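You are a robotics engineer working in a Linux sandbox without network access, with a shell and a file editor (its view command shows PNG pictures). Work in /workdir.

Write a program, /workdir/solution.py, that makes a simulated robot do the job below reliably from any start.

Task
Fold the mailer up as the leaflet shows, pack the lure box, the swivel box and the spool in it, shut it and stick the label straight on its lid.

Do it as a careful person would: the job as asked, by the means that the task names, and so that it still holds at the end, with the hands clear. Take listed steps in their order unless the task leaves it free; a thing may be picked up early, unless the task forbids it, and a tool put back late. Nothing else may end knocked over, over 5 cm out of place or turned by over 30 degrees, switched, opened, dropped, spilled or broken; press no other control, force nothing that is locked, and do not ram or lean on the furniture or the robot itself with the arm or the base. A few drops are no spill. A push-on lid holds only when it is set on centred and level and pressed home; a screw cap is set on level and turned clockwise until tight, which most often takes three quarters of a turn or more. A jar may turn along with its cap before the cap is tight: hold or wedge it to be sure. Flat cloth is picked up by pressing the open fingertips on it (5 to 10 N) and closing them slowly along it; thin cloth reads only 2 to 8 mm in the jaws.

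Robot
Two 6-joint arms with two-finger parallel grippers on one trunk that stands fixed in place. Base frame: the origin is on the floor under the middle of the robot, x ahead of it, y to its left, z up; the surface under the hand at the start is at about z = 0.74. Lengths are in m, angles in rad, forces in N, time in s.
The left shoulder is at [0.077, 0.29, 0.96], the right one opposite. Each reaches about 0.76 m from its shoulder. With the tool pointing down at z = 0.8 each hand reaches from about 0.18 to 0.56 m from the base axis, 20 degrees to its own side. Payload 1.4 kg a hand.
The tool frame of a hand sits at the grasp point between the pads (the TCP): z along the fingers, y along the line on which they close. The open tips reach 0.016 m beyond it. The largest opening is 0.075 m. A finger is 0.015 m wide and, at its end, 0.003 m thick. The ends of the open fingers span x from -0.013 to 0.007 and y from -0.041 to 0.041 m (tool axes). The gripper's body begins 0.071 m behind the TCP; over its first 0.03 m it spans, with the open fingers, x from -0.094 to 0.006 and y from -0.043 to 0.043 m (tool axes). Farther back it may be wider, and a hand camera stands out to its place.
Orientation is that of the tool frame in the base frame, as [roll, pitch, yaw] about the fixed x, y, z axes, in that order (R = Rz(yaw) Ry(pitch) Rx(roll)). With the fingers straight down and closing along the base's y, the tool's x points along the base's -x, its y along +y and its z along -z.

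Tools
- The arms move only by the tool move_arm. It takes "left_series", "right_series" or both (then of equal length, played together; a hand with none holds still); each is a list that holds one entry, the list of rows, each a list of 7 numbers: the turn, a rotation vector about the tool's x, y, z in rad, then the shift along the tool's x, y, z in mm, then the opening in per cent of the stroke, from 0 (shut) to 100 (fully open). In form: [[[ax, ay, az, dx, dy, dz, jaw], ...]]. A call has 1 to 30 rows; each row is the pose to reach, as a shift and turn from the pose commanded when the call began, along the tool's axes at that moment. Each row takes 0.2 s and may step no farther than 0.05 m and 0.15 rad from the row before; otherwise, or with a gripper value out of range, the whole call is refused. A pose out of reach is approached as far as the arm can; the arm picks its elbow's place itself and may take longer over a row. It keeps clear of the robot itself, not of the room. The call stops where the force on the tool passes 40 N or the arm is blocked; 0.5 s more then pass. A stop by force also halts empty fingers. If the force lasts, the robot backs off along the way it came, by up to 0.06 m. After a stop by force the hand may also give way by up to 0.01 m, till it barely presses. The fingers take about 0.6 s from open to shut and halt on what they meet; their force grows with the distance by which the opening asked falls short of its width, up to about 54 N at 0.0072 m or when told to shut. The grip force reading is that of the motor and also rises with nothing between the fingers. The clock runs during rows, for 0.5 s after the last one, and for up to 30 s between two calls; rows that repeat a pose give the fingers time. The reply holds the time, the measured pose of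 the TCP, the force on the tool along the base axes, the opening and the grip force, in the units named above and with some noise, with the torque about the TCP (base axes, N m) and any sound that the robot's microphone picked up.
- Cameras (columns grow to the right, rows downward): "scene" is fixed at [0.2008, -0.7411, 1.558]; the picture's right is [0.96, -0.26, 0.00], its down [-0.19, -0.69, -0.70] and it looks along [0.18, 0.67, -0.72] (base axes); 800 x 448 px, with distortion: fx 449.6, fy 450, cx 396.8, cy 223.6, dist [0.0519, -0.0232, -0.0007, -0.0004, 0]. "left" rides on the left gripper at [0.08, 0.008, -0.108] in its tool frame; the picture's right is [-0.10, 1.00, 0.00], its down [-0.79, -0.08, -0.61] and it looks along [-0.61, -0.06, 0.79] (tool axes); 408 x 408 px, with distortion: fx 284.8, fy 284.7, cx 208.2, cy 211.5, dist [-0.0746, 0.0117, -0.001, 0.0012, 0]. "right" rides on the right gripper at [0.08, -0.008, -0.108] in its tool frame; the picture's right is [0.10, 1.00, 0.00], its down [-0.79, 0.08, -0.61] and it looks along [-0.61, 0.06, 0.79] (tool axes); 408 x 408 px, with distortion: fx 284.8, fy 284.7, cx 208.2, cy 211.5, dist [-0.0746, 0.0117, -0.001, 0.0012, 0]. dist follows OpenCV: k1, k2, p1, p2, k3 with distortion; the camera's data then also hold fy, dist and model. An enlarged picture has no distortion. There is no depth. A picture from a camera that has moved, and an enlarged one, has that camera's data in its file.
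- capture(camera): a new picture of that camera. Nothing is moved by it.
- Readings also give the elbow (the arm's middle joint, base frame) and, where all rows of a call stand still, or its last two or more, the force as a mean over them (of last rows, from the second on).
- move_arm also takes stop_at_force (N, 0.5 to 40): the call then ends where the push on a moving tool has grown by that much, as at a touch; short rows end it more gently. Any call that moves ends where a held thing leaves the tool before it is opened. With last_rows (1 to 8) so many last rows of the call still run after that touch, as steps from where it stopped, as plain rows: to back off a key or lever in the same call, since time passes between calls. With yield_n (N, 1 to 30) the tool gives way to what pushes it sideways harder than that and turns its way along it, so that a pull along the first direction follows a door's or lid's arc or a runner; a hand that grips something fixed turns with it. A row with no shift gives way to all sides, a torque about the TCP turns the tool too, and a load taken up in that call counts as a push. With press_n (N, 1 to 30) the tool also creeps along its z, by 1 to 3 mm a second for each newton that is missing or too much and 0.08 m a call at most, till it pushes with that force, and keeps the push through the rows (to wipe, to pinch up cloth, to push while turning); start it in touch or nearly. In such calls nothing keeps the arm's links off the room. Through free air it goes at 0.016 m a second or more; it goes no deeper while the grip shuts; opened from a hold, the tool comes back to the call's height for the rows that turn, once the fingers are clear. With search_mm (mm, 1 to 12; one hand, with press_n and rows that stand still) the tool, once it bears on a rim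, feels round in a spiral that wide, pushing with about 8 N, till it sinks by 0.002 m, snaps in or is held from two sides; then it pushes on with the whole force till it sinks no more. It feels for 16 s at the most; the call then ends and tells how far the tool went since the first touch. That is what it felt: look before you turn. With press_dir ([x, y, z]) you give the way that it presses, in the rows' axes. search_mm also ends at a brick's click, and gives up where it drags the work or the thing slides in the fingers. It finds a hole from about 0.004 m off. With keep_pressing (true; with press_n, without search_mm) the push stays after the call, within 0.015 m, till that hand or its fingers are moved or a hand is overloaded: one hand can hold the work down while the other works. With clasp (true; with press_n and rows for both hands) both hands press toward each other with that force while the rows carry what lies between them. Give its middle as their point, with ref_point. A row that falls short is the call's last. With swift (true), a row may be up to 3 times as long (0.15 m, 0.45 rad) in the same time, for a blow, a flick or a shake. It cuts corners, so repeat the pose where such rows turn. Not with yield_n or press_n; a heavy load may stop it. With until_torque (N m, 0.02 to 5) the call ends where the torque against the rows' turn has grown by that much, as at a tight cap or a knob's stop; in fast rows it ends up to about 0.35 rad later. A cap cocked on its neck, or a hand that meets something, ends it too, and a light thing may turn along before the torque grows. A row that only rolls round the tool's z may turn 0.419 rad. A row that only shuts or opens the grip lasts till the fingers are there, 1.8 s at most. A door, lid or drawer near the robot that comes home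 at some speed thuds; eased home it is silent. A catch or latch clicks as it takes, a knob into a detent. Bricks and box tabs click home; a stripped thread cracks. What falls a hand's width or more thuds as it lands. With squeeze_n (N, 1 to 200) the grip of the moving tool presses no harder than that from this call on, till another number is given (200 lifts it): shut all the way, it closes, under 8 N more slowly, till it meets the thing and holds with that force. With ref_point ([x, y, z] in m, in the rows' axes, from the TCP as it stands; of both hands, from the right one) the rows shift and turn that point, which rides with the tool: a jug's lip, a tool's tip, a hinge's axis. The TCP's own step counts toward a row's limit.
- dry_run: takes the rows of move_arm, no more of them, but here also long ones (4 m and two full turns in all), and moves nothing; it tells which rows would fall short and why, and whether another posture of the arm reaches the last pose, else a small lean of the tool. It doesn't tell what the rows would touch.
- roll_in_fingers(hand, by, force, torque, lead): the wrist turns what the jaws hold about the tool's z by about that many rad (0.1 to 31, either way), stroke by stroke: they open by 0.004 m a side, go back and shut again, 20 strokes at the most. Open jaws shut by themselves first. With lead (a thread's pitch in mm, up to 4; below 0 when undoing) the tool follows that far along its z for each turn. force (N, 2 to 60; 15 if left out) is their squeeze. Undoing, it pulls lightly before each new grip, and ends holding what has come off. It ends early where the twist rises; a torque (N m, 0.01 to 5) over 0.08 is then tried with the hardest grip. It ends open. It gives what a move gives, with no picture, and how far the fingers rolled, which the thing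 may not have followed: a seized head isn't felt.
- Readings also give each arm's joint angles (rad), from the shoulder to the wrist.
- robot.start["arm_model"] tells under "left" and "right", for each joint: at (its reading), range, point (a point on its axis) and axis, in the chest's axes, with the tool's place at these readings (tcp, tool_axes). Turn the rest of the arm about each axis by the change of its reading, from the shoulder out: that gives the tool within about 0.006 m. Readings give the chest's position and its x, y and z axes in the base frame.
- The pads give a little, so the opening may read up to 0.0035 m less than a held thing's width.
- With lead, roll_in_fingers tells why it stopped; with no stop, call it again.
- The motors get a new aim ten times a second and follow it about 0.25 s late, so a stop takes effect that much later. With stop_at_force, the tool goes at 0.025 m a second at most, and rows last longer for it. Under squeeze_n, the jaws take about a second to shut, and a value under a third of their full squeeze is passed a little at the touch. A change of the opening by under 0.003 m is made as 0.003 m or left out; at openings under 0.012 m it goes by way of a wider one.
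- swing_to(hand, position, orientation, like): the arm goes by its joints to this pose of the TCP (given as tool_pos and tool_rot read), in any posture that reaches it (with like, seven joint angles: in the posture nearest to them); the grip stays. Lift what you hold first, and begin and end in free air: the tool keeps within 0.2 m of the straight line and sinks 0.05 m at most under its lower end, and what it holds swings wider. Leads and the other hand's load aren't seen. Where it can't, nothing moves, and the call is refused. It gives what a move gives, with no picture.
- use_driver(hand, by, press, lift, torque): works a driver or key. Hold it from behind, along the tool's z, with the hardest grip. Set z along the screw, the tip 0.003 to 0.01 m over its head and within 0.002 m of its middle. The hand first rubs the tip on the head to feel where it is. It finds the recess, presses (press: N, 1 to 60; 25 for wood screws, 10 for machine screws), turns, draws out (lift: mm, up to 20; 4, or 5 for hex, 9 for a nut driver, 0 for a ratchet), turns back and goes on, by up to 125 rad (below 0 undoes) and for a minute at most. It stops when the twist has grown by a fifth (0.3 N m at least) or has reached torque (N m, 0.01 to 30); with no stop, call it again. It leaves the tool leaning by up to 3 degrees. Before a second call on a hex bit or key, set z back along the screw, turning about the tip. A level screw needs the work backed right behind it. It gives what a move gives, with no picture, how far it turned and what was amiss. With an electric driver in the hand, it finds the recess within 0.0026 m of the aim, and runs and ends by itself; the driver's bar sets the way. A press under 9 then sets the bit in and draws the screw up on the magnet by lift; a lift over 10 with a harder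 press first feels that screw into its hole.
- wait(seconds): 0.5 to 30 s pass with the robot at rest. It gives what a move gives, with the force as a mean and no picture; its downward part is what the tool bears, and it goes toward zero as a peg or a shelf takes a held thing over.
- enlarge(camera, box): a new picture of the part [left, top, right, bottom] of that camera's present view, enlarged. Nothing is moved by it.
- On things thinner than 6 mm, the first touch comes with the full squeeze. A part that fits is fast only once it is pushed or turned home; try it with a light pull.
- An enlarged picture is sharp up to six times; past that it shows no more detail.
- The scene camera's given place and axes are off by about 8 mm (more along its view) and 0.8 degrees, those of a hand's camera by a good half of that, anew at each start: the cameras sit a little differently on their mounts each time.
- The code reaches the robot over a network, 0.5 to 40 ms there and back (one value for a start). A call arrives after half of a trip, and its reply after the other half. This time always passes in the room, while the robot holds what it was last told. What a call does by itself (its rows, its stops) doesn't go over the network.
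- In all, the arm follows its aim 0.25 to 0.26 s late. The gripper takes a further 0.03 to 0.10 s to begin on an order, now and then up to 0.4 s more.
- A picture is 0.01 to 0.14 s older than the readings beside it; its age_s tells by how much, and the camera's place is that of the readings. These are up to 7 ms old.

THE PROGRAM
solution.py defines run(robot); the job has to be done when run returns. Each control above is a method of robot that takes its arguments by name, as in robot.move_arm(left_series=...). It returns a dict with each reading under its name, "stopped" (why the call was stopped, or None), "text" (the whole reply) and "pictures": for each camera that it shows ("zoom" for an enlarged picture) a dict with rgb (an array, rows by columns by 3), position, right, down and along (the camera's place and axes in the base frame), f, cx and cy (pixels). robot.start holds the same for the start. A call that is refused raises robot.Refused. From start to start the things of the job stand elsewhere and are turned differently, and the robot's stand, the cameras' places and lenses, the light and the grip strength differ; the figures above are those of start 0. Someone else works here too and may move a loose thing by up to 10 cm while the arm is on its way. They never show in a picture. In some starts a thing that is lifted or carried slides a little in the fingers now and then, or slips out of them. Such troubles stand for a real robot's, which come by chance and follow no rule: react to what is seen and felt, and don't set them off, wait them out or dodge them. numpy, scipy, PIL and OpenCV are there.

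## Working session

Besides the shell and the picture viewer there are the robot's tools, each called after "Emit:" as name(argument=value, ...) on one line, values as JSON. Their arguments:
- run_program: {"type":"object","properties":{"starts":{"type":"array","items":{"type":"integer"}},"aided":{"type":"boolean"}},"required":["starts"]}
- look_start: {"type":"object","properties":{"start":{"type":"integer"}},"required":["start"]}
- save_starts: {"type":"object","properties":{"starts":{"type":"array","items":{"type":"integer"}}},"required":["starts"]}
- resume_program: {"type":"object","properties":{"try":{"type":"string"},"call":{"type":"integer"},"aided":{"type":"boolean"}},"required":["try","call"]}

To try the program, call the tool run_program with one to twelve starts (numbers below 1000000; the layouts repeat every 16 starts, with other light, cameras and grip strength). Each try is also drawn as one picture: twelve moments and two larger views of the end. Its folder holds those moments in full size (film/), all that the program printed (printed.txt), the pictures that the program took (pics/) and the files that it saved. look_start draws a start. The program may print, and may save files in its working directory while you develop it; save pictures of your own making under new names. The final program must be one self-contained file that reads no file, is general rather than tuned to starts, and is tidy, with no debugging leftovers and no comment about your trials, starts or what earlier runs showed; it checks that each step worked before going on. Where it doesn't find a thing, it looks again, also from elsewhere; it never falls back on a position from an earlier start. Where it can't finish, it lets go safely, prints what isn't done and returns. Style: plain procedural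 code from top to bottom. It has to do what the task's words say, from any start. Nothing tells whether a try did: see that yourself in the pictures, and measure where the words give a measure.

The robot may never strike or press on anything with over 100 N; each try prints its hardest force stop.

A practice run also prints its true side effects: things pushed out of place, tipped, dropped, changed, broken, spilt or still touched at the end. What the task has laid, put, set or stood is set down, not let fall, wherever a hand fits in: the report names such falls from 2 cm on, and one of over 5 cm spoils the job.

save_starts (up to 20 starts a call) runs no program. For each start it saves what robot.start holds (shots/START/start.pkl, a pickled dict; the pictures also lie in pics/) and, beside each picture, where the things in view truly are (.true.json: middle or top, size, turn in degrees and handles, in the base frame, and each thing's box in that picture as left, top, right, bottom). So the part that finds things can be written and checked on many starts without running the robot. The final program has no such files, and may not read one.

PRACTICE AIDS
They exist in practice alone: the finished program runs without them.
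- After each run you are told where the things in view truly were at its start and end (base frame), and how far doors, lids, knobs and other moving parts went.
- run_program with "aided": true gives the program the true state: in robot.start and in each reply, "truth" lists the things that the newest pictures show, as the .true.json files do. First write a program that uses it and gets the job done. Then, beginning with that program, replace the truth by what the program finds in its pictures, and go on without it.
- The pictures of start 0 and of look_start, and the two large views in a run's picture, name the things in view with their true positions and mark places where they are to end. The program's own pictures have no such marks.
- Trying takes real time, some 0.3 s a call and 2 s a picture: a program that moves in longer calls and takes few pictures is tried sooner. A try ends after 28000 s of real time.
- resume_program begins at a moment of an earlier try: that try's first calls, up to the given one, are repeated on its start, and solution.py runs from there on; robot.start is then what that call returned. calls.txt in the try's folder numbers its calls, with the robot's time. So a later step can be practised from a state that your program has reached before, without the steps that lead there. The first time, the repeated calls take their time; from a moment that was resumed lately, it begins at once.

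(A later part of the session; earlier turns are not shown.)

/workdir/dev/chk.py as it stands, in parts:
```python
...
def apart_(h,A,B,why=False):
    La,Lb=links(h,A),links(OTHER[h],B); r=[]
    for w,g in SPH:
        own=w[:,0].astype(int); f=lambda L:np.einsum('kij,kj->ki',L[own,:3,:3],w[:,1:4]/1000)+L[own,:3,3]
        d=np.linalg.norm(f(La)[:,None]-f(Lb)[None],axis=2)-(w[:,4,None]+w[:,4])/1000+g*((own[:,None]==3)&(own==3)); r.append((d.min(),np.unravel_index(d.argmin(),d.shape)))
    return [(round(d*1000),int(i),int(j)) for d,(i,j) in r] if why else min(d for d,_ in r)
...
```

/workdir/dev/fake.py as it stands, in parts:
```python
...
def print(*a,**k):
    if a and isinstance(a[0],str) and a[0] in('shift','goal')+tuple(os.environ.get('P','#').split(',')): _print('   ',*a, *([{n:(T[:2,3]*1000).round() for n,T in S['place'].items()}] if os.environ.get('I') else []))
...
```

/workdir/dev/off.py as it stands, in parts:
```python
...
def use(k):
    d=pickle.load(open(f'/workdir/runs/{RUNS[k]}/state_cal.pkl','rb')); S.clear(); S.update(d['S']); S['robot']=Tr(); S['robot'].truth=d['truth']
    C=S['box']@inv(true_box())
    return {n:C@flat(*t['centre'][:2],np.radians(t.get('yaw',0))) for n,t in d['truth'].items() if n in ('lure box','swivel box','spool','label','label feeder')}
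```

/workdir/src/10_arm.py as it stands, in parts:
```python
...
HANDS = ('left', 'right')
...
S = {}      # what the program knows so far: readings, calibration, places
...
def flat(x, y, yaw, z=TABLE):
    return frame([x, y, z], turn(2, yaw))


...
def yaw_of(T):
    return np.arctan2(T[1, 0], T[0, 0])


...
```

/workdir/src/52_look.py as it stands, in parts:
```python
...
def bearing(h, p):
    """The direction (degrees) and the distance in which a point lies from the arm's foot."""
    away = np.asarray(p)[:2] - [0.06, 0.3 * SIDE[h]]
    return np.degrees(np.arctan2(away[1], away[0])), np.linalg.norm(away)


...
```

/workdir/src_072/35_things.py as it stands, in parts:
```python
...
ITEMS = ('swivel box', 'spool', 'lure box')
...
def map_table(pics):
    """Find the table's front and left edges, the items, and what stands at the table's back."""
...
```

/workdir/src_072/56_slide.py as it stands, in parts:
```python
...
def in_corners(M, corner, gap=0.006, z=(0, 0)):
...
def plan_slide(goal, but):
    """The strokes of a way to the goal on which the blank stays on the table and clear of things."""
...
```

```bash
cd /workdir && cat src/54_items.py src/65_pack.py src/70_shut.py; cat dev/fk.sh dev/fake.py
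```

```text
# ---------------------------------------------------------------- picking up and setting down

PACK_LEAN = {'swivel box': 34, 'spool': 34, 'lure box': 22}


def opening_for(name):
    return min(SIZES[name][1] + 28, 75) / 0.75


def item_grasp(P, lean, tilt=0, skew=0):
    """The left hand's pose across an item that lies at P, leaning along the item's x."""
    return P @ pointing([0, 0, 0.007], skew, lean) @ frame(R=turn(0, np.radians(tilt)))


def grasp_margin(name, T):
    """How much room the left hand has to look at an item and to take it at this pose."""
    gap = clearance(hand_points(T, opening_for(name)), (name,)).min()
    return min(gap + 0.01, *(reach('left', X) for X in (T, raised(T, 45), backed(T, 70))))


def choose_grasp(name):
    """The easiest way to take an item: its margin, the item's turn about its middle, and item_grasp's figures."""
    turns = np.radians(np.arange(0, 360, 20) if name == 'spool' else [0, 180])
    slants = [(0, 0)] if name == 'spool' else product((0, -10, 10, -18, 18), (0, -12, 12, -24, 24))
    return max((min(grasp_margin(name, item_grasp(S['place'][name] @ flat(0, 0, yaw, 0), lean, tilt, skew)), 0.03)
                - 0.0006 * (abs(tilt) + abs(skew)) - 0.0004 * abs(lean - PACK_LEAN[name]), yaw, (lean, tilt, skew))
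               for tilt, skew in slants for yaw in turns for lean in (0, 11, 22, 34, 42))


def pick(name, figures):
    """Take an item that lies at its noted place. Returns the hand's pose in the item's frame, or None if it was missed."""
    h, P = 'left', S['place'][name]
    ready = raised(backed(item_grasp(P, *figures), 70), 20)
    travel(h, ready, ready, jaw=100)
    seen = find_best([picture(h)], name)
    if seen is None:
        seen = seek(h, name, near=P)
        travel(h, ready)
    turned = 0 if name == 'spool' else wrap(yaw_of(seen) - yaw_of(P), np.pi)
    S['place'][name] = flat(*seen[:2, 3], yaw_of(P) + turned)
    if np.linalg.norm(seen[:2, 3] - P[:2, 3]) > 0.025 or abs(turned) > 0.2:
        return None
    T = item_grasp(S['place'][name], *figures)
    go(h, raised(T, 32), jaw=opening_for(name), rest=1)
    go(h, *[raised(T, mm) for mm in (22, 13, 6, 1, -3, -6, -9)], rest=1)
    felt = miss(h)[2] - 5
    if felt < 6:
        T = raised(T, felt - 5)
        go(h, T, rest=1)
        width = grip(h, 0, squeeze_n=28)
        print('  pick', name, figures, 'felt', felt, 'width', width, miss(h))
        if abs(1000 * width - SIZES[name][1]) < 5:
            return inv(S['place'][name]) @ T
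    grip(h, opening_for(name), squeeze_n=200)
    go(h, raised(T, 50))
    return None


def set_aside(name, busy):
    """Move an item to where it is out of the way and easy to take for packing."""
    h = 'left'
    _, yaw, figures = choose_grasp(name)
    P = S['place'][name] = S['place'][name] @ flat(0, 0, yaw, 0)
    points, held = studded(solid(name)), inv(P) @ item_grasp(P, *figures[:2])
    spots = []
    for x, y in product(np.arange(S['front edge'] + 0.04, 0.72, 0.02), np.arange(0.06, S['left edge'] - 0.03, 0.02)):
        for turned in (0, -25, 25, -50, 50) if sample(busy, cells([[x, y, 0]]))[0] > 0.025 else ():
            Q = flat(x, y, np.radians(bearing(h, [x, y])[0] + turned))
            X = put(Q, points)
            margins = [sample(busy, cells(X)).min() - 0.012, clearance(X, (name,)).min() - 0.015, X[:, 0].min() - S['front edge']]
            if min(margins) > -0.01:
                margins += [grasp_margin(name, Q @ held), grasp_margin(name, item_grasp(Q, PACK_LEAN[name]))]
                spots.append((tightness(margins) + np.linalg.norm(Q[:2, 3] - P[:2, 3]) + 0.001 * abs(turned), Q))
    need(spots, f'there is no room for the {name}')
    Q = min(spots, key=lambda spot: spot[0])[1]
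    if pick(name, figures) is None:
        return
    if move(h, raised(S['aim'][h], 45)) and play({h: arc(h, S['aim'][h], raised(Q @ held, 40))}):
        move(h, raised(Q @ held, -5), step=0.008, rest=1)
    S['place'][name] = flat(*(S['aim'][h] @ inv(held))[:2, 3], yaw_of(Q))
    grip(h, opening_for(name), squeeze_n=200)
    go(h, raised(S['aim'][h], 50))


def distances_from(point_sets):
    return CELL * distances(filled(GRID.shape, [cells(X) for X in point_sets if len(X)]))


def clear_table(busy):
    """Set aside the items that lie in the way; busy holds the distances from the space that must stay free."""
    for _ in range(8):
        in_way = [name for name in ITEMS if sample(busy, cells(put(S['place'][name], studded(solid(name))))).min() < 0.014]
        if not in_way:
            break
        name = max(in_way, key=lambda name: choose_grasp(name)[0])
        set_aside(name, busy)
        S['place'][name] = seek('left', name, near=S['place'][name])


# ---------------------------------------------------------------- packing

def packing_pose(name):
    """The two small items lie side by side on the floor, the lure box on top of them."""
    if name == 'lure box':
        return at('left', [0, 5, 24], 180, PACK_LEAN[name], 0, -10)
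    return at('left', [31 if name == 'swivel box' else -28, 6, 11], 90, PACK_LEAN[name])


def gate_for(name):
    """Beside the mailer, in front of the lid's wing and higher than the side wall."""
    T = packing_pose(name)
    return shifted(T, along('left', [0.25, -0.02, TABLE + 0.12 - T[2, 3]]))


def packing_poses():
    return [('left', T, 60) for name in ITEMS for gate in [gate_for(name)]
            for T in (packing_pose(name), raised(gate, -65), shifted(gate, along('left', -0.25 * EX)))]


def packing_cost(M):
    """How tight it gets between the wrist's motor and the upright lid with the mailer at M."""
    motors = [wrist_motor('left', M @ inv(S['box']) @ packing_pose(name)) for name in ITEMS]
    return tightness(0.01 - put(inv(M), motors)[:, 1])


def is_packed(name):
    heading = np.degrees(yaw_of(S['box']))
    pic = view('left', put(S['box'], [0, -0.01, 0.02]), heading + np.array([15, 30, 45]), (10, 18, 26), 0.37, 0.55)
    inside = shade(pic, [put(S['box'], block((-80, 80), (-42, 42), (10, 35)))])
    area = np.sum((colour_of(pic, name) > 0.5) & (inside > 0))
    print('  packed', name, area)
    return area > 80


def carry_in(name):
    """Carry the item low, in front of the lid and its wings, over the side wall and down."""
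    h, goal, gate = 'left', packing_pose(name), gate_for(name)
    over = shifted(gate, along(h, -0.25 * EX))
    go(h, raised(S['aim'][h], 45))
    low = raised(gate, -65)
    wide = [shifted(low, along(h, [x, y, 0])) for x, y in ((0, 0), (0.01, 0.07), (0.03, 0.13), (0.06, 0.1))]
    travel(h, max(wide, key=lambda via: min(way_room(h, via, low), 0.02)), low)
    go(h, gate, over, raised(goal, 80), rest=1)
    go(h, raised(goal, 16), step=0.009)
    go(h, goal, step=0.004, rest=1)
    print('  set down', name, miss(h))
    grip(h, (SIZES[name][1] + 9) / 0.75, squeeze_n=200)
    go(h, raised(goal, 75), over, step=0.015)
    go(h, gate)


def pack(name):
    S['place']['open mailer'] = S['box']
    for _ in range(5):
        margin, yaw, figures = choose_grasp(name)
        if margin < 0.005 or figures[1:] != (0, 0) or abs(figures[0] - PACK_LEAN[name]) > 12:
            set_aside(name, distances_from([put(S['box'], block((-200, 200), (-200, 100), (0,)))]))
        else:
            S['place'][name] = S['place'][name] @ flat(0, 0, yaw, 0)
            if pick(name, figures) is not None:
                try:
                    carry_in(name)
                except Failed:
                    grip('left', opening_for(name), squeeze_n=200)
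                    go('left', raised(S['aim']['left'], 1000 * (TABLE + 0.14 - S['aim']['left'][2, 3])))
                if is_packed(name):
                    travel('left', aside('left'))
                    del S['place'][name], S['place']['open mailer']
                    return
        S['place'][name] = seek('left', name, near=S['place'][name])
    raise Failed(f'the {name} could not be packed')


# ---------------------------------------------------------------- shutting the mailer

# Folding a wing: the front fingertip's place (x, y) and the opening, from row to row.
WING = [(0, 126, 60, 0), (3, 126, 48, 0), (6, 123, 32, 0), (9, 114, 17, 17), (12, 100, 6, 45), (15, 85, 2, 52),
        (18, 70, 4, 48), (21, 56, 12, 39), (24, 46, 22, 28), (27, 39, 31, 19), (29, 37, 34, 16)]


def on_wing(h, x, y, width):
    return at(h, [x, y + width / 2, 120], 180, 62)


def fold_wing(h):
    """Sweep the wing round and squeeze it flat against the lid, so that it springs back to a right angle."""
    T = on_wing(h, 126, 64, 0)
    travel(h, shifted(T, along(h, [0.05, 0, 0.01])), jaw=0)
    go(h, T)
    for first in (0, 12)[:1 + int(S['robot'].start['left_tool_pos'][0] * 1e4) % 2]:
        rows = np.r_[first:30, 29, 29, 27:11:-2]
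        path = [ramp(t, *WING) for t in rows]
        forces = [swing(0, EX, np.degrees(np.arctan2(50 - y, x - 82)), 0, ramp(t, (2, 0), (5, 3), (19, 3), (26, 0)), -EY)
                  for t, (x, y, _) in zip(range(first, 30), path)]
        follow(h, [on_wing(h, *p) for p in path], forces + [np.zeros(3)], [p[2] / 0.75 for p in path], rest=0)
        go(h, on_wing(h, 112, 0, 54), jaw=72)
        see('wing', h); print(miss(h), S['reply'][h+'_grip_width'])


def tuck_pinch(h, angle):
    return on('tuck', {'back': 90, 'lid': angle / 12, 'tuck': angle}, at(h, [45, 246, 1.5], 225, 90, -90))


def on_side_wall():
    return at('right', [89, -30, 78], 120, 55, -90)


def bend_tuck(h):
    """Pinch the tuck flap and bend it forward."""
    T = tuck_pinch(h, 0)
    travel(h, backed(T, 65), jaw=50)
    go(h, T, rest=1)
    go(h, T, jaw=0, rest=3)
    see('pinched', h); print(miss(h), S['reply'][h+'_grip_width'])
    top = max(t for t in range(60, 84, 2) if t == 60 or room(h, tuck_pinch(h, t)) > 0.06)
    follow(h, [tuck_pinch(h, t) for t in np.linspace(0, top, 17)], np.linspace([0, 0, 0], [0, 1.5, 0], 4))
    see('tuck', h); snap('tuck'); print(top, miss(h))
    follow(h, [tuck_pinch(h, t) for t in np.linspace(top, 42, 6)], [0, 0, 0])
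    go(h, S['aim'][h], jaw=40, rest=3)
    go(h, backed(S['aim'][h], 70))


def astride(h, lid, tuck, lean):
    """The pose and the opening (mm) with the near fingertip on the tuck flap and the far one on or behind the lid."""
    angles = {'back': 90, 'lid': lid, 'tuck': tuck}
    near = 1000 * put(panel('tuck', angles), [0.015, 0.2124 + ramp(lid, (20, 0.044), (55, 0.036)), -0.001])
    face, across = panel('lid', angles), swing(0, EY, lean, 1)
    width = max((1000 * face[:3, 3] - near) @ face[:3, 2] / (across @ face[:3, 2]), ramp(tuck, (75, 70), (112, 35)))
    return at(h, near + across * width / 2, 90, lean, 90, 25), width


def on_lid(h, lid, lean, width):
    """The pose with the far fingertip on the lid."""
    spot = 1000 * put(panel('lid', {'back': 90, 'lid': lid}), [0.015, 0.181, -0.001])
    return at(h, spot - swing(0, EY, lean, width / 2), 90, lean, 90, 25)


def tuck_in(h, lid, tuck):
    """Curl the tuck flap under the lid and lower both until the flap hooks behind the front wall."""
    knots = [(0, lid, tuck - 8, 10, 0, 0), (2, lid + 1, tuck, 10, 0, 0), (6, 8, 55, 10, 0.6, 3), (10, 7, 75, 10, 2.4, 6),
             (15, 7, 100, 10, 2.4, 5.5), (19, 10, 120, 12, 1.2, 4.5), (24, 36, 124, 18, 0, 4.5), (29, 58, 121, 24, 0, 4)]
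    path = [ramp(t, *knots) for t in range(30)]
    poses, widths = zip(*[astride(h, *p[:3]) for p in path])
    travel(h, raised(poses[0], 40), jaw=widths[0] / 0.75)
    go(h, poses[0])
    follow(h, poses, [[0, p[3], -p[4]] for p in path], np.array(widths) / 0.75, rest=0)
    see('in'); snap('in'); print(miss(h), S['reply'][h+'_grip_width'])
    steps = np.array([4, 9, 16, 24, 30])
    follow(h, [shifted(poses[-1], along(h, [0, -0.55 * d, 0.35 * d]) / 1000) for d in steps], [0, 0, 0],
           np.minimum(100, (widths[-1] + steps) / 0.75))
    see('hooked'); print(miss(h), S['reply'][h+'_grip_width'])
    go(h, raised(backed(S['aim'][h], 30), 30))


def press_lid(h):
    angles = np.arange(53, 94, 4)
    travel(h, raised(on_lid(h, 50, 24, 75), 40), jaw=100)
    go(h, on_lid(h, 50, 24, 75), step=0.012)
    follow(h, [on_lid(h, a, 24, 75) for a in angles], [-ramp(a, (53, 2), (62, 7), (92, 12)) * UP for a in angles], 100, rest=2)
    see('down'); snap('down'); print(miss(h))
    let_go(h, 50)


def shutting_poses():
    h = 'left'
    poses = [backed(tuck_pinch(h, 0), 65), tuck_pinch(h, 0), tuck_pinch(h, 75), raised(astride(h, 6, 25, 10)[0], 40),
             astride(h, 10, 120, 12)[0], on_lid(h, 92, 24, 75)]
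    T = label_pinch(S['box'] @ LABEL_SPOT, 14, 40)
    return [(h, P, 80) for P in poses] + [('right', P, 20) for P in (T, raised(T, 80), backed(T, 40), on_side_wall())]


def fold_wings():
    for h, holder, pinch in (('right', 'left', DEEP), ('left', 'right', SHALLOW)):
        wing = ('wing', -SIDE[h])
        look(holder, doubt=1.5)
        take_front_wall(holder, 90, 0, pinch)
        turn_front_wall(holder, 90)
        shift_mailer(holder, [(h, on_wing(h, *p), 50) for p in ((176, 64, 0), (100, 6, 45), (37, 34, 16), (70, 4, 48))]
                     + [(h, fork(h, 90, 0, 96, -21, 55), 55)], (-96, -84, -72))
        look(h, 'back')
        for _ in range(3):
            fold_wing(h)
            look(h, 'back', guesses=({wing: 92}, {wing: 10}))
            if S['angles'][wing] == 92:
                break
        else:
            raise Failed('a wing does not stay folded')
        travel(h, aside(h))
        if holder == 'right':
            mark('W')
            shift_mailer(holder, shutting_poses(), (-80, -68, -56))
        release_front_wall(holder)


def prebend_tuck():
    """One hand holds the mailer down while the other gives the tuck flap its first bend."""
    look('right', 'lid', doubt=1.5)
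    travel('right', raised(backed(on_side_wall(), 30), 25), jaw=0)
    hold('right', on_side_wall(), 12)
    see('held'); print(miss('right'))
    for _ in range(3):
        look('left', 'lid', 'tuck')
        if S['angles']['tuck'] > 22:
            stand_aside('right')
            return
        bend_tuck('left')
        S['angles'].update(lid=6, tuck=33)
    raise Failed('the tuck flap does not stay bent')


def shut_lid():
    h = 'left'
    S['angles'].update(back=90, lid=2, tuck=0)
    prebend_tuck()
    mark('T')
    states = [dict(lid=lid, tuck=tuck) for lid, tuck in ((6, 35), (6, 75), (32, 72), (55, 110), (72, 98), (90, 90))]
    for _ in range(8):
        lid, tuck = look(h, 'lid', 'tuck', doubt=1.5, guesses=states)
        if lid > 84:
            S['angles'].update(lid=90, tuck=90)
            return
        if lid > 66 or lid > 44 and tuck > 92:
            press_lid(h)
        else:
            tuck_in(h, lid, tuck)
    raise Failed('the lid is not shut')
#!/bin/bash
# fk.sh "1 2 3" "4 5 6"
cd /workdir; i=0; for k in "$@"; do i=$((i+1)); timeout 500 python3 dev/fake.py $k > /tmp/fk$i.txt 2>&1 & done; wait
for j in $(seq $i); do cat /tmp/fk$j.txt; done | sed -E 's/([0-9]\.[0-9]{2})[0-9]{6,}/\1/g; s/    shift//; s/ease/e/' | tr '\n' '|' | sed 's/    goal/\n goal/g' | cut -c1-${W:-700}; echo
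# kinematic dry run of the later stages on saved layouts
exec(open('/workdir/dev/off.py').read())
import inspect,collections
REC=collections.OrderedDict()
def where():
    st=[f.function for f in inspect.stack(0)[2:] if f.function not in ('go','move','follow','travel','play','grip','both','<listcomp>','<module>','body','dryrun','need')]
    return st[0] if st else '?'
def play(paths,jaw=None,push=None,**o):
    TRAV='travel' in [f.function for f in inspect.stack(0)[1:4]]
    w=where(); cur=dict(S['aim']); S['clicks']+= w=='hold'
    n=max(len(p) for p in paths.values())
    for h,p in paths.items():
        j=np.ravel((jaw or {}).get(h,S['jaw'][h])); 
        for i,T in enumerate(p):
            q=joints_for(h,T)-S['offset'][h]; m=np.degrees(np.minimum(q-LIMITS[:,0],LIMITS[:,1]-q))
            O=paths[OTHER[h]][min(i,len(paths[OTHER[h]])-1)] if OTHER[h] in paths else S['aim'][OTHER[h]]
            X=hand_points(T,j[min(i,len(j)-1)]); 
            if i==0: but=tuple(n for n in S['place'] if (n=='open mailer' and not (w in ('pick','set_aside') or TRAV and w=='carry_in')) or (n in ITEMS and w in('pick','carry_in','set_aside')) or (n=='feeder' and w=='take_label'))
            r=REC.setdefault((w,h[0]),dict(room=(99,0),ap=999,cl=999,z=999,rows=0))
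            r['room']=min(r['room'],(round(m.min()),int(m.argmin())+1)); r['ap']=min(r['ap'],round(1000*apart_(h,T,O))); r['cl']=min(r['cl'],round(1000*clearance(X,but).min())); r['z']=min(r['z'],round(1000*(put(T,BODY)[:,2].min()-TABLE)))
        r['rows']+=len(p)+3
        if os.environ.get('V') and w in os.environ['V'].split(','):
            T=p[-1]; X=hand_points(T,j[-1]); c=clearance(X,but); q=joints_for(h,T)-S['offset'][h]; O=S['aim'][OTHER[h]]
            aps=[round(1000*apart_(h,P,O)) for P in p]; rm=[round(np.degrees(room(h,P))) for P in p]; cl=[round(1000*clearance(hand_points(P,j[-1]),but).min()) for P in p]
            if min(aps)<5 or min(rm)<4 or min(cl)<3: _print('  ',w,h[0],inspect.stack(0)[2].function,inspect.stack(0)[3].function,'tip',(T[:3,3]*1000).round(),'q',np.degrees(q).round(),'ap',min(aps),aps[-1],np.argmin(aps),len(p),'room',min(rm),rm[-1],'cl',min(cl),cl[-1],(lambda Y:(Y[clearance(Y,but).argmin()]*1000).round())(hand_points(p[int(np.argmin(cl))],j[-1])),'from',(cur[h][:3,3]*1000).round())
        S['jaw'][h]=j[-1]
    for h,p in paths.items(): S['aim'][h]=p[-1]
    return True
def reachable(h,p): return True
def hand(h): return S['aim'][h]
class Reply(dict):
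    def __getitem__(s,k):
        if k=='text': return 'click'
        if k.endswith('width'): return S.get('w',0.0085)
        return 0
def see(*a,**k): pass
snap2=snap=mark=see
_print=print
def print(*a,**k):
    if a and isinstance(a[0],str) and a[0] in('shift','goal')+tuple(os.environ.get('P','#').split(',')): _print('   ',*a, *([{n:(T[:2,3]*1000).round() for n,T in S['place'].items()}] if os.environ.get('I') else []))
def picture(h): return dict(camera=h)
def fit_mailer(pic,free,doubt,guesses):
    if len(guesses)>2: S['g']=S.get('g',-3)+3; S['angles'].update(guesses[min(S['g'],5)])
    else: S['angles'].update(guesses[0])
    if 'tuck' in free and len(guesses)==1: pass
    for n in free: S['angles'].setdefault(n,0)
    if 'back' in free and S['angles']['back']<80: S['angles']['back']=34 if S['tipped'] else 25
    return True
def find_best(pics,name,z=0): return S['place'].get(name) if name in ITEMS else (S['place']['feeder'] if z==FEEDER_TOP else S['box']@LABEL_SPOT)
def is_packed(name):
    heading = np.degrees(yaw_of(S['box'])); view('left', put(S['box'], [0, -0.01, 0.02]), heading + np.array([15, 30, 45]), (10, 18, 26), 0.37, 0.55); return True
_pick=pick
def pick(name,f):
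    S['w']=SIZES[name][1]/1000; r=_pick(name,f); S['w']=0.0085; return r
_tl=take_label
def dryrun(k):
    global find_best
    REC.clear(); tr=use(k); S.update(held={},pinch={h:DEEP for h in HANDS},angles={},tipped=False); S.setdefault('grey',{})
    fb=find_best; find_best=REAL; map_table(S['overview']); find_best=fb
    S['reply']=Reply(); S['g']=-3; S['clicks']=0; S['robot']=type('R',(),dict(start={'left_tool_pos':[1e-4*k+1e-6]}))
    for n in ITEMS: S['place'].setdefault(n,tr.get(n))
    if 'feeder' not in S['place']:
        L=tr['label']; L=flat(*L[:2,3],yaw_of(L),FEEDER_TOP); S['place']['feeder']=L if L[0,1]>0 else L@frame(R=turn(2,np.pi))
    g=globals(); mt=g['map_table']; g['map_table']=lambda o:None
    try:
        make_ready(None); fold_up()
        for n in ITEMS: pack(n)
        fold_wings(); shut_lid(); S['w']=0.0002; stick_label()
        for h in HANDS: travel(h,parked(h))
    except Failed as e: _print('FAILED',e)
    g['map_table']=mt
    _print(k,'rows',sum(r['rows'] for r in REC.values()),'; '.join(f"{w}.{h} "+' '.join(f'{a}={r[a]}' for a,bad in (('room',r['room'][0]<4),('ap',r['ap']<5),('cl',r['cl']<3),('z',r['z']<8)) if bad) for (w,h),r in REC.items() if r['room'][0]<4 or r['ap']<5 or r['cl']<3 or r['z']<8))
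src=open('/workdir/src/35_things.py').read(); ns={}
exec(src[src.index('def find_best'):src.index('def map_table')].replace('def find_best','def REAL'))
for k in map(int,sys.argv[1:]): dryrun(k)
```

```bash
cd /workdir && cat runs/074_start11/out.txt | cut -c1-220 | head -60; cat dev/chk.py | head -70; cat dev/off.py
```

```text
cal [0.9 1.  0.4 0.4 0.6 0.6 0.3 0.6 0.4 0.3 0.5 0.4 1.  0.6 0.7 0.7 0.6 0.3 0.5] [467.9 -74.  133.8]
== cal 49 76
goal [495. -10.] -74.0 0.3273069833364454 0.5760000000000012
  pick lure box (22, 0, 0) felt -1.853546373938304 width 0.0349 [-0.4  2.2  1.5]
  pick spool (42, 0, 0) felt -0.7987440821083336 width 0.0528 [-0.8  1.2  2.1]
  [78] look r 0.94 M(467,-72,134) err(-2,1,0.1) 
== ready 78 130
  slide 558 -158 251
  touch [-0.8  2.3] [array([-0.4, -3.5,  1.2]), array([-6.2, -2.3, 10. ])]
  [87] look r 0.94 M(525,12,166) err(0,2,-0.1) 
  slide 404 -120 260
  touch [-1.1  7.3] [array([-1.5, -7. ,  1.3]), array([-4.8,  2.6,  4.6])]
  [96] look r 0.94 M(525,21,173) err(-0,3,-0.0) 
  slide 392 -108 246
  ! 100 stopped in row 6 (left hand): the arm was blocked (arm near the other arm); the commanded pose is now the measured one []
  [106] look r 0.94 M(522,22,171) err(1,3,-0.4) 
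  slide 393 -111 247
  ! 110 stopped in row 5 (left hand): the arm was blocked (arm near the other arm); the commanded pose is now the measured one []
  [116] look r 0.94 M(521,22,171) err(0,3,-0.4) 
  slide 392 -111 246
  ! 120 stopped in row 5 (left hand): the arm was blocked (hand on something outside); the commanded pose is now the measured one []
  [126] look r 0.93 M(522,25,171) err(-0,4,0.1) 
  slide 390 -113 248
  touch [-1.1  7.6] [array([-2.2, -8. ,  1.7]), array([-9.1,  4.4,  6.7])]
  [135] look r 0.95 M(526,22,171) err(1,3,-0.4) 
  slide 393 -112 251
  touch [-0.8  7.7] [array([-3.1, -8.4,  2.1]), array([-8.6,  4.1,  5.2])]
  [144] look r 0.95 M(529,21,172) err(-0,2,-0.1) 
  slide 394 -110 252
  touch [-1.   8.2] [array([ 0.6, -7.2,  1.4]), array([-7.9,  6.1,  3.3])]
  [153] look r 0.95 M(531,19,172) err(0,3,-0.3) 
FAILED fold the blank did not slide into place ['fold_up:2095', 'slide_to:1223']
[157] fail: M(528,9,742,y171,t0) 
# offline clearance tool: exec after src files
import glob
for f_ in sorted(glob.glob('/workdir/src/[1-8]*.py')): exec(open(f_).read())
exec(open('/workdir/dev/dbg.py').read())
from scipy.spatial import ConvexHull
S['offset']={h:np.zeros(6) for h in HANDS}
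S['box']=flat(0.42,0.02,-np.pi/2)
def rect(x0,x1,y0,y1): return [(x0,y0),(x1,y0),(x1,y1),(x0,y1)]
POLY={'floor':rect(-93.2,93.2,-47.5,47.5),'front':rect(-89.8,89.8,-120.5,-47.5),'back':rect(-89.8,89.8,47.5,120.5),'lid':rect(-82,82,120.5,212.4),
 'tuck':[(-77.4,212.4),(77.4,212.4),(77.4,262),(60,280),(-60,280),(-77.4,262)]}
ear=[(89.8,51),(133.2,53),(133.2,102.5),(108.6,117.3),(89.8,118.7)]
for s in (-1,1):
    for n,p in (('back ear',ear),('front ear',[(x,-y) for x,y in ear]),('outer',rect(93.2,166.4,-49,49)),('top',rect(166.4,173.1,-44.7,44.7)),('inner',[(173.1,-44.7),(244.2,-41.7),(244.2,41.7),(173.1,44.7)]),
      ('wing',[(82,122),(92.1,124.6),(113.9,133.3),(138.2,153.7),(146,163),(146,183.5),(82,206.3)])): POLY[(n,s)]=[(s*x,y) for x,y in p]
def _pts(p):
    p=np.array(p,float); e=[a+(b-a)*t for a,b in zip(p,np.roll(p,-1,0)) for t in np.arange(0,1,2/np.linalg.norm(b-a))]
    g=np.mgrid[p[:,0].min():p[:,0].max():4,p[:,1].min():p[:,1].max():4].reshape(2,-1).T; E=ConvexHull(p).equations
    return np.c_[(q:=np.vstack([e,g[(g@E[:,:2].T+E[:,2]).max(1)<0]])),np.full(len(q),1.5)]/1000
PTS={k:_pts(p) for k,p in POLY.items()}
def box_(x0,x1,y0,y1,z0,z1): return [(x,y,z) for x in(x0,x1) for y in(y0,y1) for z in(z0,z1)]
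def parts(jaw):
    w=jaw*.375; P={}
    for s in(-1,1):
        P['f%+d'%s]=[(x,s*(w+t),z) for z,x0,th in((0,-6,2.5),(-29,-39,6.5)) for x in(x0,6) for t in(0,th)]
        P['F%+d'%s]=[(x,s*(w+t),z) for z,x0,th in((-29,-39,6.5),(-76,-94,22),(-87,-94,22)) for x in(x0,6) for t in(0,th)]
    P['body']=box_(-96,7,-44,44,-126,-87); P['motor']=box_(-80,-8,-36,36,-215,-126); P['cam']=box_(58,103,-25,25,-150,-112); P['brk']=box_(0,70,-18,18,-145,-122)
    return {k:np.array(v)/1000 for k,v in P.items()}
_E={}
def eqs(jaw):
    j=round(jaw)
    if j not in _E: _E[j]={k:(v,np.unique(ConvexHull(v).equations.round(6),axis=0)) for k,v in parts(j).items()}
    return _E[j]
def nm(k): return k if isinstance(k,str) else k[0].replace(' ','_')+'%+d'%k[1]
def gaps(T,jaw,ang,lim=8,M=None):
    M=S['box'] if M is None else M; out={}
    for k,p in PTS.items():
        q=put(inv(T)@M@panel(k,ang),p)
        d={n:(q@E[:,:3].T+E[:,3]).max(1).min()*1000-1.5 for n,(v,E) in eqs(jaw).items()}; n=min(d,key=d.get)
        if d[n]<lim: out[nm(k)]=f'{n}:{d[n]:.0f}'
    return out
def check(h,T,jaw,ang,tag='',lim=8,other=None,M=None):
    q=joints_for(h,T); m=np.minimum(q-LIMITS[:,0],LIMITS[:,1]-q); V={k:put(T,v[0]) for k,v in eqs(jaw).items()}
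    hi=np.vstack([v for k,v in V.items() if k[0]!='f']); al=np.vstack(list(V.values())); mid=al[np.abs(al[:,1])<0.42]
    s=f'{tag} {h[0]} room {np.degrees(m.min()):.0f}(j{m.argmin()+1}) z{(hi[:,2].min()-TABLE)*1000:.0f} x{mid[:,0].min()*1000 if len(mid) else 999:.0f}'
    if other is not None: s+=' apart %.0f'%(apart_(h,T,other)*1000)
    print(s,' '.join(f'{k}={v}' for k,v in gaps(T,jaw,ang,lim,M).items()))
SPH=[(np.array(w),g) for w,g in [([[0.0, -50.1, 16.1, 22.0, 170.0], [0.0, 133.2, -31.2, 81.8, 50.0], [0.0, 190.4, 41.4, 82.9, 15.9], [0.0, 258.8, 2.4, 58.9, 42.9], [1.0, -4.2, -8.6, -6.3, 42.4], [1.0, 40.1, 1.8, 14.1, 40.9], [1.0, 78.9, -1.2, 81.2, 27.9], [2.0, -8.4, -21.7, 47.3, 12.9], [2.0, 31.7, 73.7, 2.8, 0.4], [3.0, -41.0, 55.4, -95.4, 10.8], [3.0, -72.7, -19.3, -87.5, 31.6], [3.0, 81.8, 24.9, -141.5, 26.2], [3.0, -82.6, 35.4, -107.2, 17.3], [3.0, -19.2, 3.3, -75.7, 31.9], [3.0, -13.0, -25.6, -14.3, 30.2]], 0.04454690396200822), ([[0.0, -38.1, 11.2, 23.7, 163.2], [0.0, 145.5, -34.3, 82.8, 44.5], [0.0, 186.5, 29.8, 85.6, 21.7], [0.0, 246.1, -18.2, 54.4, 35.5], [1.0, 36.1, 14.9, 2.6, 29.0], [1.0, 109.6, -17.3, -6.0, 13.2], [1.0, 36.4, -5.3, 37.4, 35.3], [2.0, 3.9, -1.9, 78.2, 29.3], [2.0, 38.6, 64.6, 15.5, -4.7], [3.0, -83.3, 35.0, -106.8, 17.4], [3.0, -80.5, -17.5, -93.3, 23.5], [3.0, 94.3, 20.0, -143.2, 20.7], [3.0, -47.2, -14.7, -64.4, 33.9], [3.0, -23.2, 14.2, -87.7, 29.8], [3.0, 11.8, -27.2, -1.9, 23.6]], 0.04193580981540673)]]
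def links(h,T):
    q=joints_for(h,T); s=SIDE[h]; R=turn(2,-s*q[0]); p=np.array([0.06,0.3*s,0.96])+R@[0.02,0,0]; out=[]
    for a,l in ((q[1],[0,0,0.264]),(q[2]-np.pi/2,[0.245,0,0.06]),(q[3],[0.074,0,0])):
        R=R@turn(1,a); out.append(frame(p,R)); p=p+R@l
    return np.array(out[1:]+[frame(p,R@turn(2,s*(q[4]-np.pi/2))),T])
def apart_(h,A,B,why=False):
    La,Lb=links(h,A),links(OTHER[h],B); r=[]
    for w,g in SPH:
        own=w[:,0].astype(int); f=lambda L:np.einsum('kij,kj->ki',L[own,:3,:3],w[:,1:4]/1000)+L[own,:3,3]
        d=np.linalg.norm(f(La)[:,None]-f(Lb)[None],axis=2)-(w[:,4,None]+w[:,4])/1000+g*((own[:,None]==3)&(own==3)); r.append((d.min(),np.unravel_index(d.argmin(),d.shape)))
    return [(round(d*1000),int(i),int(j)) for d,(i,j) in r] if why else min(d for d,_ in r)
def ordered(h,T,F):
    q=joints_for(h,T); return forward(h,q+sag(h,q,np.array(F,float)))
PLACES=((0.41,0.05),(0.46,-0.03),(0.46,0.06))
def search(h,tips,states,others=(),jaw=0,ignore=(),heads=range(0,360,15),leans=(0,10,20,30,40,50,58),rolls=range(-180,180,30),top=6,push=18):
    """states: list of (angles, move of the blank); others: poses of other hand in mailer frame"""
    out=[]; B=S['box']; S['box']=np.eye(4); Ms=[flat(x,y,-np.pi/2) for x,y in PLACES]
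    V0=np.vstack([v[0] for k,v in eqs(jaw).items() if k[0]!='f'])
    for p in tips:
      for hd in heads:
        for lean in leans:
          for roll in rolls:
            T=at(h,p,hd,lean,roll); V=put(T,V0)
import pickle,sys,os,warnings
warnings.simplefilter('ignore')
exec(open('/workdir/dev/chk.py').read())
RUNS={k:f'066_start{k}' for k in (1,2,3,5,7,8,11,12)}; RUNS.update({k:f'067_start{k}' for k in (4,6,9,10,13,14,15)})
class Tr: pass
def use(k):
    d=pickle.load(open(f'/workdir/runs/{RUNS[k]}/state_cal.pkl','rb')); S.clear(); S.update(d['S']); S['robot']=Tr(); S['robot'].truth=d['truth']
    C=S['box']@inv(true_box())
    return {n:C@flat(*t['centre'][:2],np.radians(t.get('yaw',0))) for n,t in d['truth'].items() if n in ('lure box','swivel box','spool','label','label feeder')}
```

```bash
cd /workdir && cat > dev/sl.py <<'EOF'
exec(open('/workdir/dev/off.py').read())
GOALS={1:(402,-37,-106),2:(452,95,-92),3:(414,60,-100),4:(458,68,-94),5:(438,-37,-100),6:(463,60,-92),7:(432,-2,-102),8:(420,33,-96),9:(470,60,-92),10:(458,-37,-96),11:(476,68,-92),12:(451,84,-94),13:(432,17,-100),14:(420,-37,-104),15:(445,-29,-98)}
import time
for k in map(int,sys.argv[1:]):
    tr=use(k); map_table(S['overview']); S['place']={n:T for n,T in S['place'].items() if n not in ITEMS}
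    x,y,a=GOALS[k]; goal=flat(x/1000,y/1000,np.radians(a)); t0=time.time()
    st=plan_slide(goal,ITEMS)
    s=f"{k} from {S['box'][:2,3]*1000} {np.degrees(yaw_of(S['box'])):.0f} edge {S['front edge']*1000:.0f} t{time.time()-t0:.1f}"
    for c,p in st:
        tips=[in_corners(M,c) for M in p]
        far={h:max(bearing(h,t[h][:3,3])[1] for t in tips) for h in HANDS}
        s+=f" | {c} n{len(p)} to {p[-1][:2,3]*1000}{np.degrees(yaw_of(p[-1])):.0f} far {far['left']*1000:.0f},{far['right']*1000:.0f} dy {min(t['left'][1,3]-t['right'][1,3] for t in tips)*1000:.0f} ap {min(apart_('left',t['left'],t['right']) for t in tips)*1000:.0f}"
    print(s)
EOF
(python3 dev/sl.py 1 2 3 4 5 & python3 dev/sl.py 6 7 8 9 10 & python3 dev/sl.py 11 12 13 14 15; wait) | sort -n; nproc; grep -h touch runs/072_start*/out.txt | head -40
```

```text
1 from [ 479.9 -115.3] -174 edge 228 t0.4 | (1, 1) n27 to [402. -37.]-106 far 652,376 dy 153 ap 104
2 from [469.2 -22.3] -79 edge 374 t0.3 | (1, -1) n11 to [454.8  75.5]-90 far 473,406 dy 289 ap 112 | (1, 1) n3 to [452.  95.]-92 far 343,512 dy 289 ap 126
3 from [524.6 -42.3] 139 edge 326 t1.4 | (-1, 1) n12 to [494.6   5.9]177 far 444,623 dy 137 ap 35 | (1, 1) n25 to [414.  60.]-100 far 630,441 dy 107 ap 42
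4 from [395.4 -16.3] -53 edge 266 t0.2 | (1, -1) n17 to [458.  68.]-94 far 478,399 dy 280 ap 103
5 from [ 422.8 -160.5] -48 edge 214 t0.2 | (1, 1) n19 to [438. -37.]-100 far 451,509 dy 135 ap -53
6 from [444.6 -39.4] -128 edge 274 t0.2 | (1, 1) n17 to [463.  60.]-92 far 464,506 dy 293 ap 113
7 from [532.8 -35.7] 94 edge 217 t0.8 | (-1, 1) n27 to [410.1  -6.7]-175 far 556,556 dy 97 ap -17 | (1, 1) n21 to [432.  -2.]-102 far 542,427 dy 146 ap 51
8 from [431.1 -62.8] -94 edge 269 t0.3 | (1, 1) n12 to [420.  33.]-96 far 386,445 dy 298 ap 102
9 from [438.8  17.1] -62 edge 306 t0.3 | (1, -1) n10 to [470.  60.]-92 far 486,424 dy 285 ap 111
10 from [ 446.6 -115.8] -89 edge 266 t0.2 | (1, 1) n9 to [458. -37.]-96 far 423,458 dy 287 ap 73
11 from [468.3 -74. ] 134 edge 327 t1.7 | (-1, 1) n18 to [495.9  31.6]-178 far 419,644 dy 113 ap 35 | (1, 1) n26 to [476.  68.]-92 far 613,521 dy 131 ap 50
12 from [424.  -13.8] -122 edge 274 t0.3 | (1, 1) n15 to [451.  84.]-94 far 421,501 dy 297 ap 111
13 from [455.   41.6] -156 edge 219 t0.3 | (1, 1) n16 to [432.  17.]-100 far 522,439 dy 230 ap 97
14 from [ 398.7 -153.5] -87 edge 264 t0.2 | (1, 1) n13 to [420. -37.]-104 far 413,407 dy 283 ap 59
15 from [359.  -70.6] -100 edge 208 t0.1 | (1, 1) n11 to [445. -29.]-98 far 388,442 dy 303 ap 98
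2
  touch [-0.3 -0.9] [array([-0.4, -3.1,  2.2]), array([8.1, 5.9, 3.1])]
  touch [0.6 1. ] [array([-3.8, -6.2,  3.4]), array([-0.3, 10.1,  1.4])]
  touch [-1.3  1.3] [array([ 1. , -5.2,  2.7]), array([8.2, 2.1, 0.2])]
  touch [-0.8 -0.2] [array([-0.6, -2.5, -0.5]), array([14.3,  4.7,  2.6])]
  touch [1.5 0.3] [array([  1.2, -10.7,   1.6]), array([-1.1,  0.4,  3.9])]
  touch [-1.  -2.7] [array([ 1.6, -5. ,  0.3]), array([6.5, 4.2, 2. ])]
  touch [-0.5  0.3] [array([-5. ,  0.5, -0.2]), array([12.9, -0.3,  3.1])]
  touch [-1.1  2.8] [array([ 0.6, -3. ,  1. ]), array([7.6, 3.5, 2.5])]
  touch [-0.6  2.3] [array([ 0.4, -2.9,  1.4]), array([-11.4,   1.5,  10.1])]
  touch [2.9 2.1] [array([-6.6, -7.2,  0.9]), array([-0.4,  3.5,  1.6])]
  touch [1.5 1.5] [array([ 6. ,  0.3, -1.8]), array([ 6.6, -1.2,  0.5])]
  touch [-1.7 -1.5] [array([ 0.6, -0.3, -0.4]), array([9.3, 9.4, 2.7])]
  touch [ 1.7 -0.1] [array([-1.5, -2.7,  3.2]), array([-3.7, -3.8,  4.9])]
  touch [-0.2  2.3] [array([ 1.5, -4.1,  4.3]), array([-9.3,  1.8,  6.3])]
  touch [1.5 0.4] [array([-0.3, -9.4, -0.2]), array([-2.2,  1.3,  1.4])]
  touch [-1.3 -0.1] [array([-0.4, -5.7,  0.9]), array([6.5, 6.6, 6.1])]
```

```bash
cd /workdir && for k in 3 1 7; do echo "--- $k"; grep -E "slide|touch|look r|goal|== |FAILED|!" runs/072_start$k/out.txt | head -16 | cut -c1-170; done; ls runs/074_start11/ | head -30; cat src/40_model.py
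```

```text
--- 3
== cal 51 80
goal [414.  60.] -100.0 0.3262245337233255 0.5640000000000012
  [96] look r 0.98 M(524,-42,139) err(-0,0,-0.0) 
== ready 96 164
  slide 527 -124 302
  touch [-0.6  2.3] [array([ 0.4, -2.9,  1.4]), array([-11.4,   1.5,  10.1])]
  [105] look r 0.99 M(501,-7,173) err(1,0,-0.7) 
  slide 377 -131 222
  touch [2.9 2.1] [array([-6.6, -7.2,  0.9]), array([-0.4,  3.5,  1.6])]
  [115] look r 0.88 M(420,63,-103) err(0,-1,-0.2) 
  slide 19 25 -16
== slid 115 207
  ! 117 stopped in row 3 (right hand): the force on the tool passed its limit at 40 N (the readings are from after the stop); the commanded pose is now the measured one [
FAILED fold a move was cut short ['fold_up:1528', 'tip_up_front:1356', 'hold:914', 'go:893', 'need:889']
--- 1
== cal 47 79
goal [402. -37.] -106.0 0.22651128945766486 0.4600000000000011
  [92] look r 0.98 M(481,-117,-174) err(0,1,0.1) 
== ready 92 161
  slide 338 -151 276
  touch [0.6 1. ] [array([-3.8, -6.2,  3.4]), array([-0.3, 10.1,  1.4])]
  [102] look r 0.99 M(407,-40,-109) err(1,1,-0.6) 
  slide 20 34 78
== slid 102 184
== V 132 247
== P 141 266
  [143] look r 1.00 M(416,-37,-110) err(-1,1,-0.6) B=29/29
  [158] look r 0.99 M(418,-38,-110) err(-1,-0,0.1) B=23/24 rbe=63/63 rfe=85/90
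== H1 169 324
== E2 187 361
  ! 198 None ['heard: click']
--- 7
== cal 51 83
goal [445. -29.] -96.00000000000001 0.21729581935166697 0.5320000000000011
  [68] look r 0.99 M(532,-33,94) err(-2,-0,-0.1) 
== ready 68 118
  slide 496 -107 437
  touch [ 1.7 -0.1] [array([-1.5, -2.7,  3.2]), array([-3.7, -3.8,  4.9])]
  [78] look r 0.96 M(425,38,164) err(-0,1,0.1) 
  slide 430 -153 274
  touch [-0.2  2.3] [array([ 1.5, -4.1,  4.3]), array([-9.3,  1.8,  6.3])]
  [87] look r 0.97 M(418,30,-179) err(1,1,-0.1) 
  slide 358 -130 233
  touch [1.5 0.4] [array([-0.3, -9.4, -0.2]), array([-2.2,  1.3,  1.4])]
  [97] look r 0.98 M(447,-25,-98) err(0,-0,-0.5) 
  slide 9 36 115
== slid 97 186
== V 118 229
calls.txt
film
film.png
log.pkl
look078.jpg
look078.pkl
look087.jpg
look087.pkl
look096.jpg
look096.pkl
look106.jpg
look106.pkl
look116.jpg
look116.pkl
look126.jpg
look126.pkl
look135.jpg
look135.pkl
look144.jpg
look144.pkl
look153.jpg
look153.pkl
out.txt
pics
printed.txt
s155_fail.png
s156_fail.jpg
s157_fail.jpg
solution.py
state_cal.pkl


# ---------------------------------------------------------------- the mailer as hinged panels
# Sides are -1 (the mailer's left) and 1. A crease is (parent panel, distance from the origin, outward direction).

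CREASES = {'front': ('floor', 0.0475, (0, -1, 0)), 'back': ('floor', 0.0475, (0, 1, 0)),
           'lid': ('back', 0.1205, (0, 1, 0)), 'tuck': ('lid', 0.2124, (0, 1, 0))}
for s in (-1, 1):
    CREASES.update({('front ear', s): ('front', 0.0898, (s, 0, 0)), ('back ear', s): ('back', 0.0898, (s, 0, 0)),
                    ('outer', s): ('floor', 0.0932, (s, 0, 0)), ('top', s): (('outer', s), 0.1664, (s, 0, 0)),
                    ('inner', s): (('top', s), 0.1731, (s, 0, 0)), ('wing', s): ('lid', 0.082, (s, 0, 0))})


def slab(*corners):
    return np.array([(x, y, z) for x, y in corners for z in (0, 1000 * CARD)]) / 1000


SLABS = {'floor': block((-93.2, 93.2), (-47.5, 47.5), (0, 3)), 'front': block((-90, 90), (-120.5, -47.5), (0, 3)),
         'back': block((-90, 90), (47.5, 120.5), (0, 3)), 'lid': block((-82.5, 82.5), (120.5, 212.4), (0, 3)),
         'tuck': slab(*[(s * x, y) for s in (-1, 1) for x, y in ((77.4, 212.4), (77.4, 262), (71, 274), (58, 280))])}
for s in (-1, 1):
    EAR = slab((89.8, 51), (133.2, 52), (133.2, 102.5), (108.6, 117.3), (89.8, 118.7)) * [s, 1, 1]
    SLABS.update({('back ear', s): EAR, ('front ear', s): EAR * [1, -1, 1],
                  ('outer', s): block((93.2 * s, 166.4 * s), (-49, 49), (0, 3)),
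                  ('top', s): block((166.4 * s, 173.1 * s), (-44.7, 44.7), (0, 3)),
                  ('inner', s): slab((173.1, -44.7), (244.2, -41.7), (244.2, 41.7), (173.1, 44.7)) * [s, 1, 1],
                  ('wing', s): slab((82, 122), (103, 127.8), (123.4, 139.9), (146, 163), (146, 183.5), (82, 206.3)) * [s, 1, 1]})


def panel(name, angles):
    """The move that takes a panel from the flat blank to its place at these crease angles (degrees)."""
    if name == 'floor':
        return np.eye(4)
    parent, distance, outward = CREASES[name]
    pivot = distance * np.array(outward) + [0, 0, CARD / 2]
    R = cv2.Rodrigues(np.cross(outward, UP) * np.radians(angles.get(name, 0)))[0]
    return panel(parent, angles) @ frame(pivot - R @ pivot, R)
```

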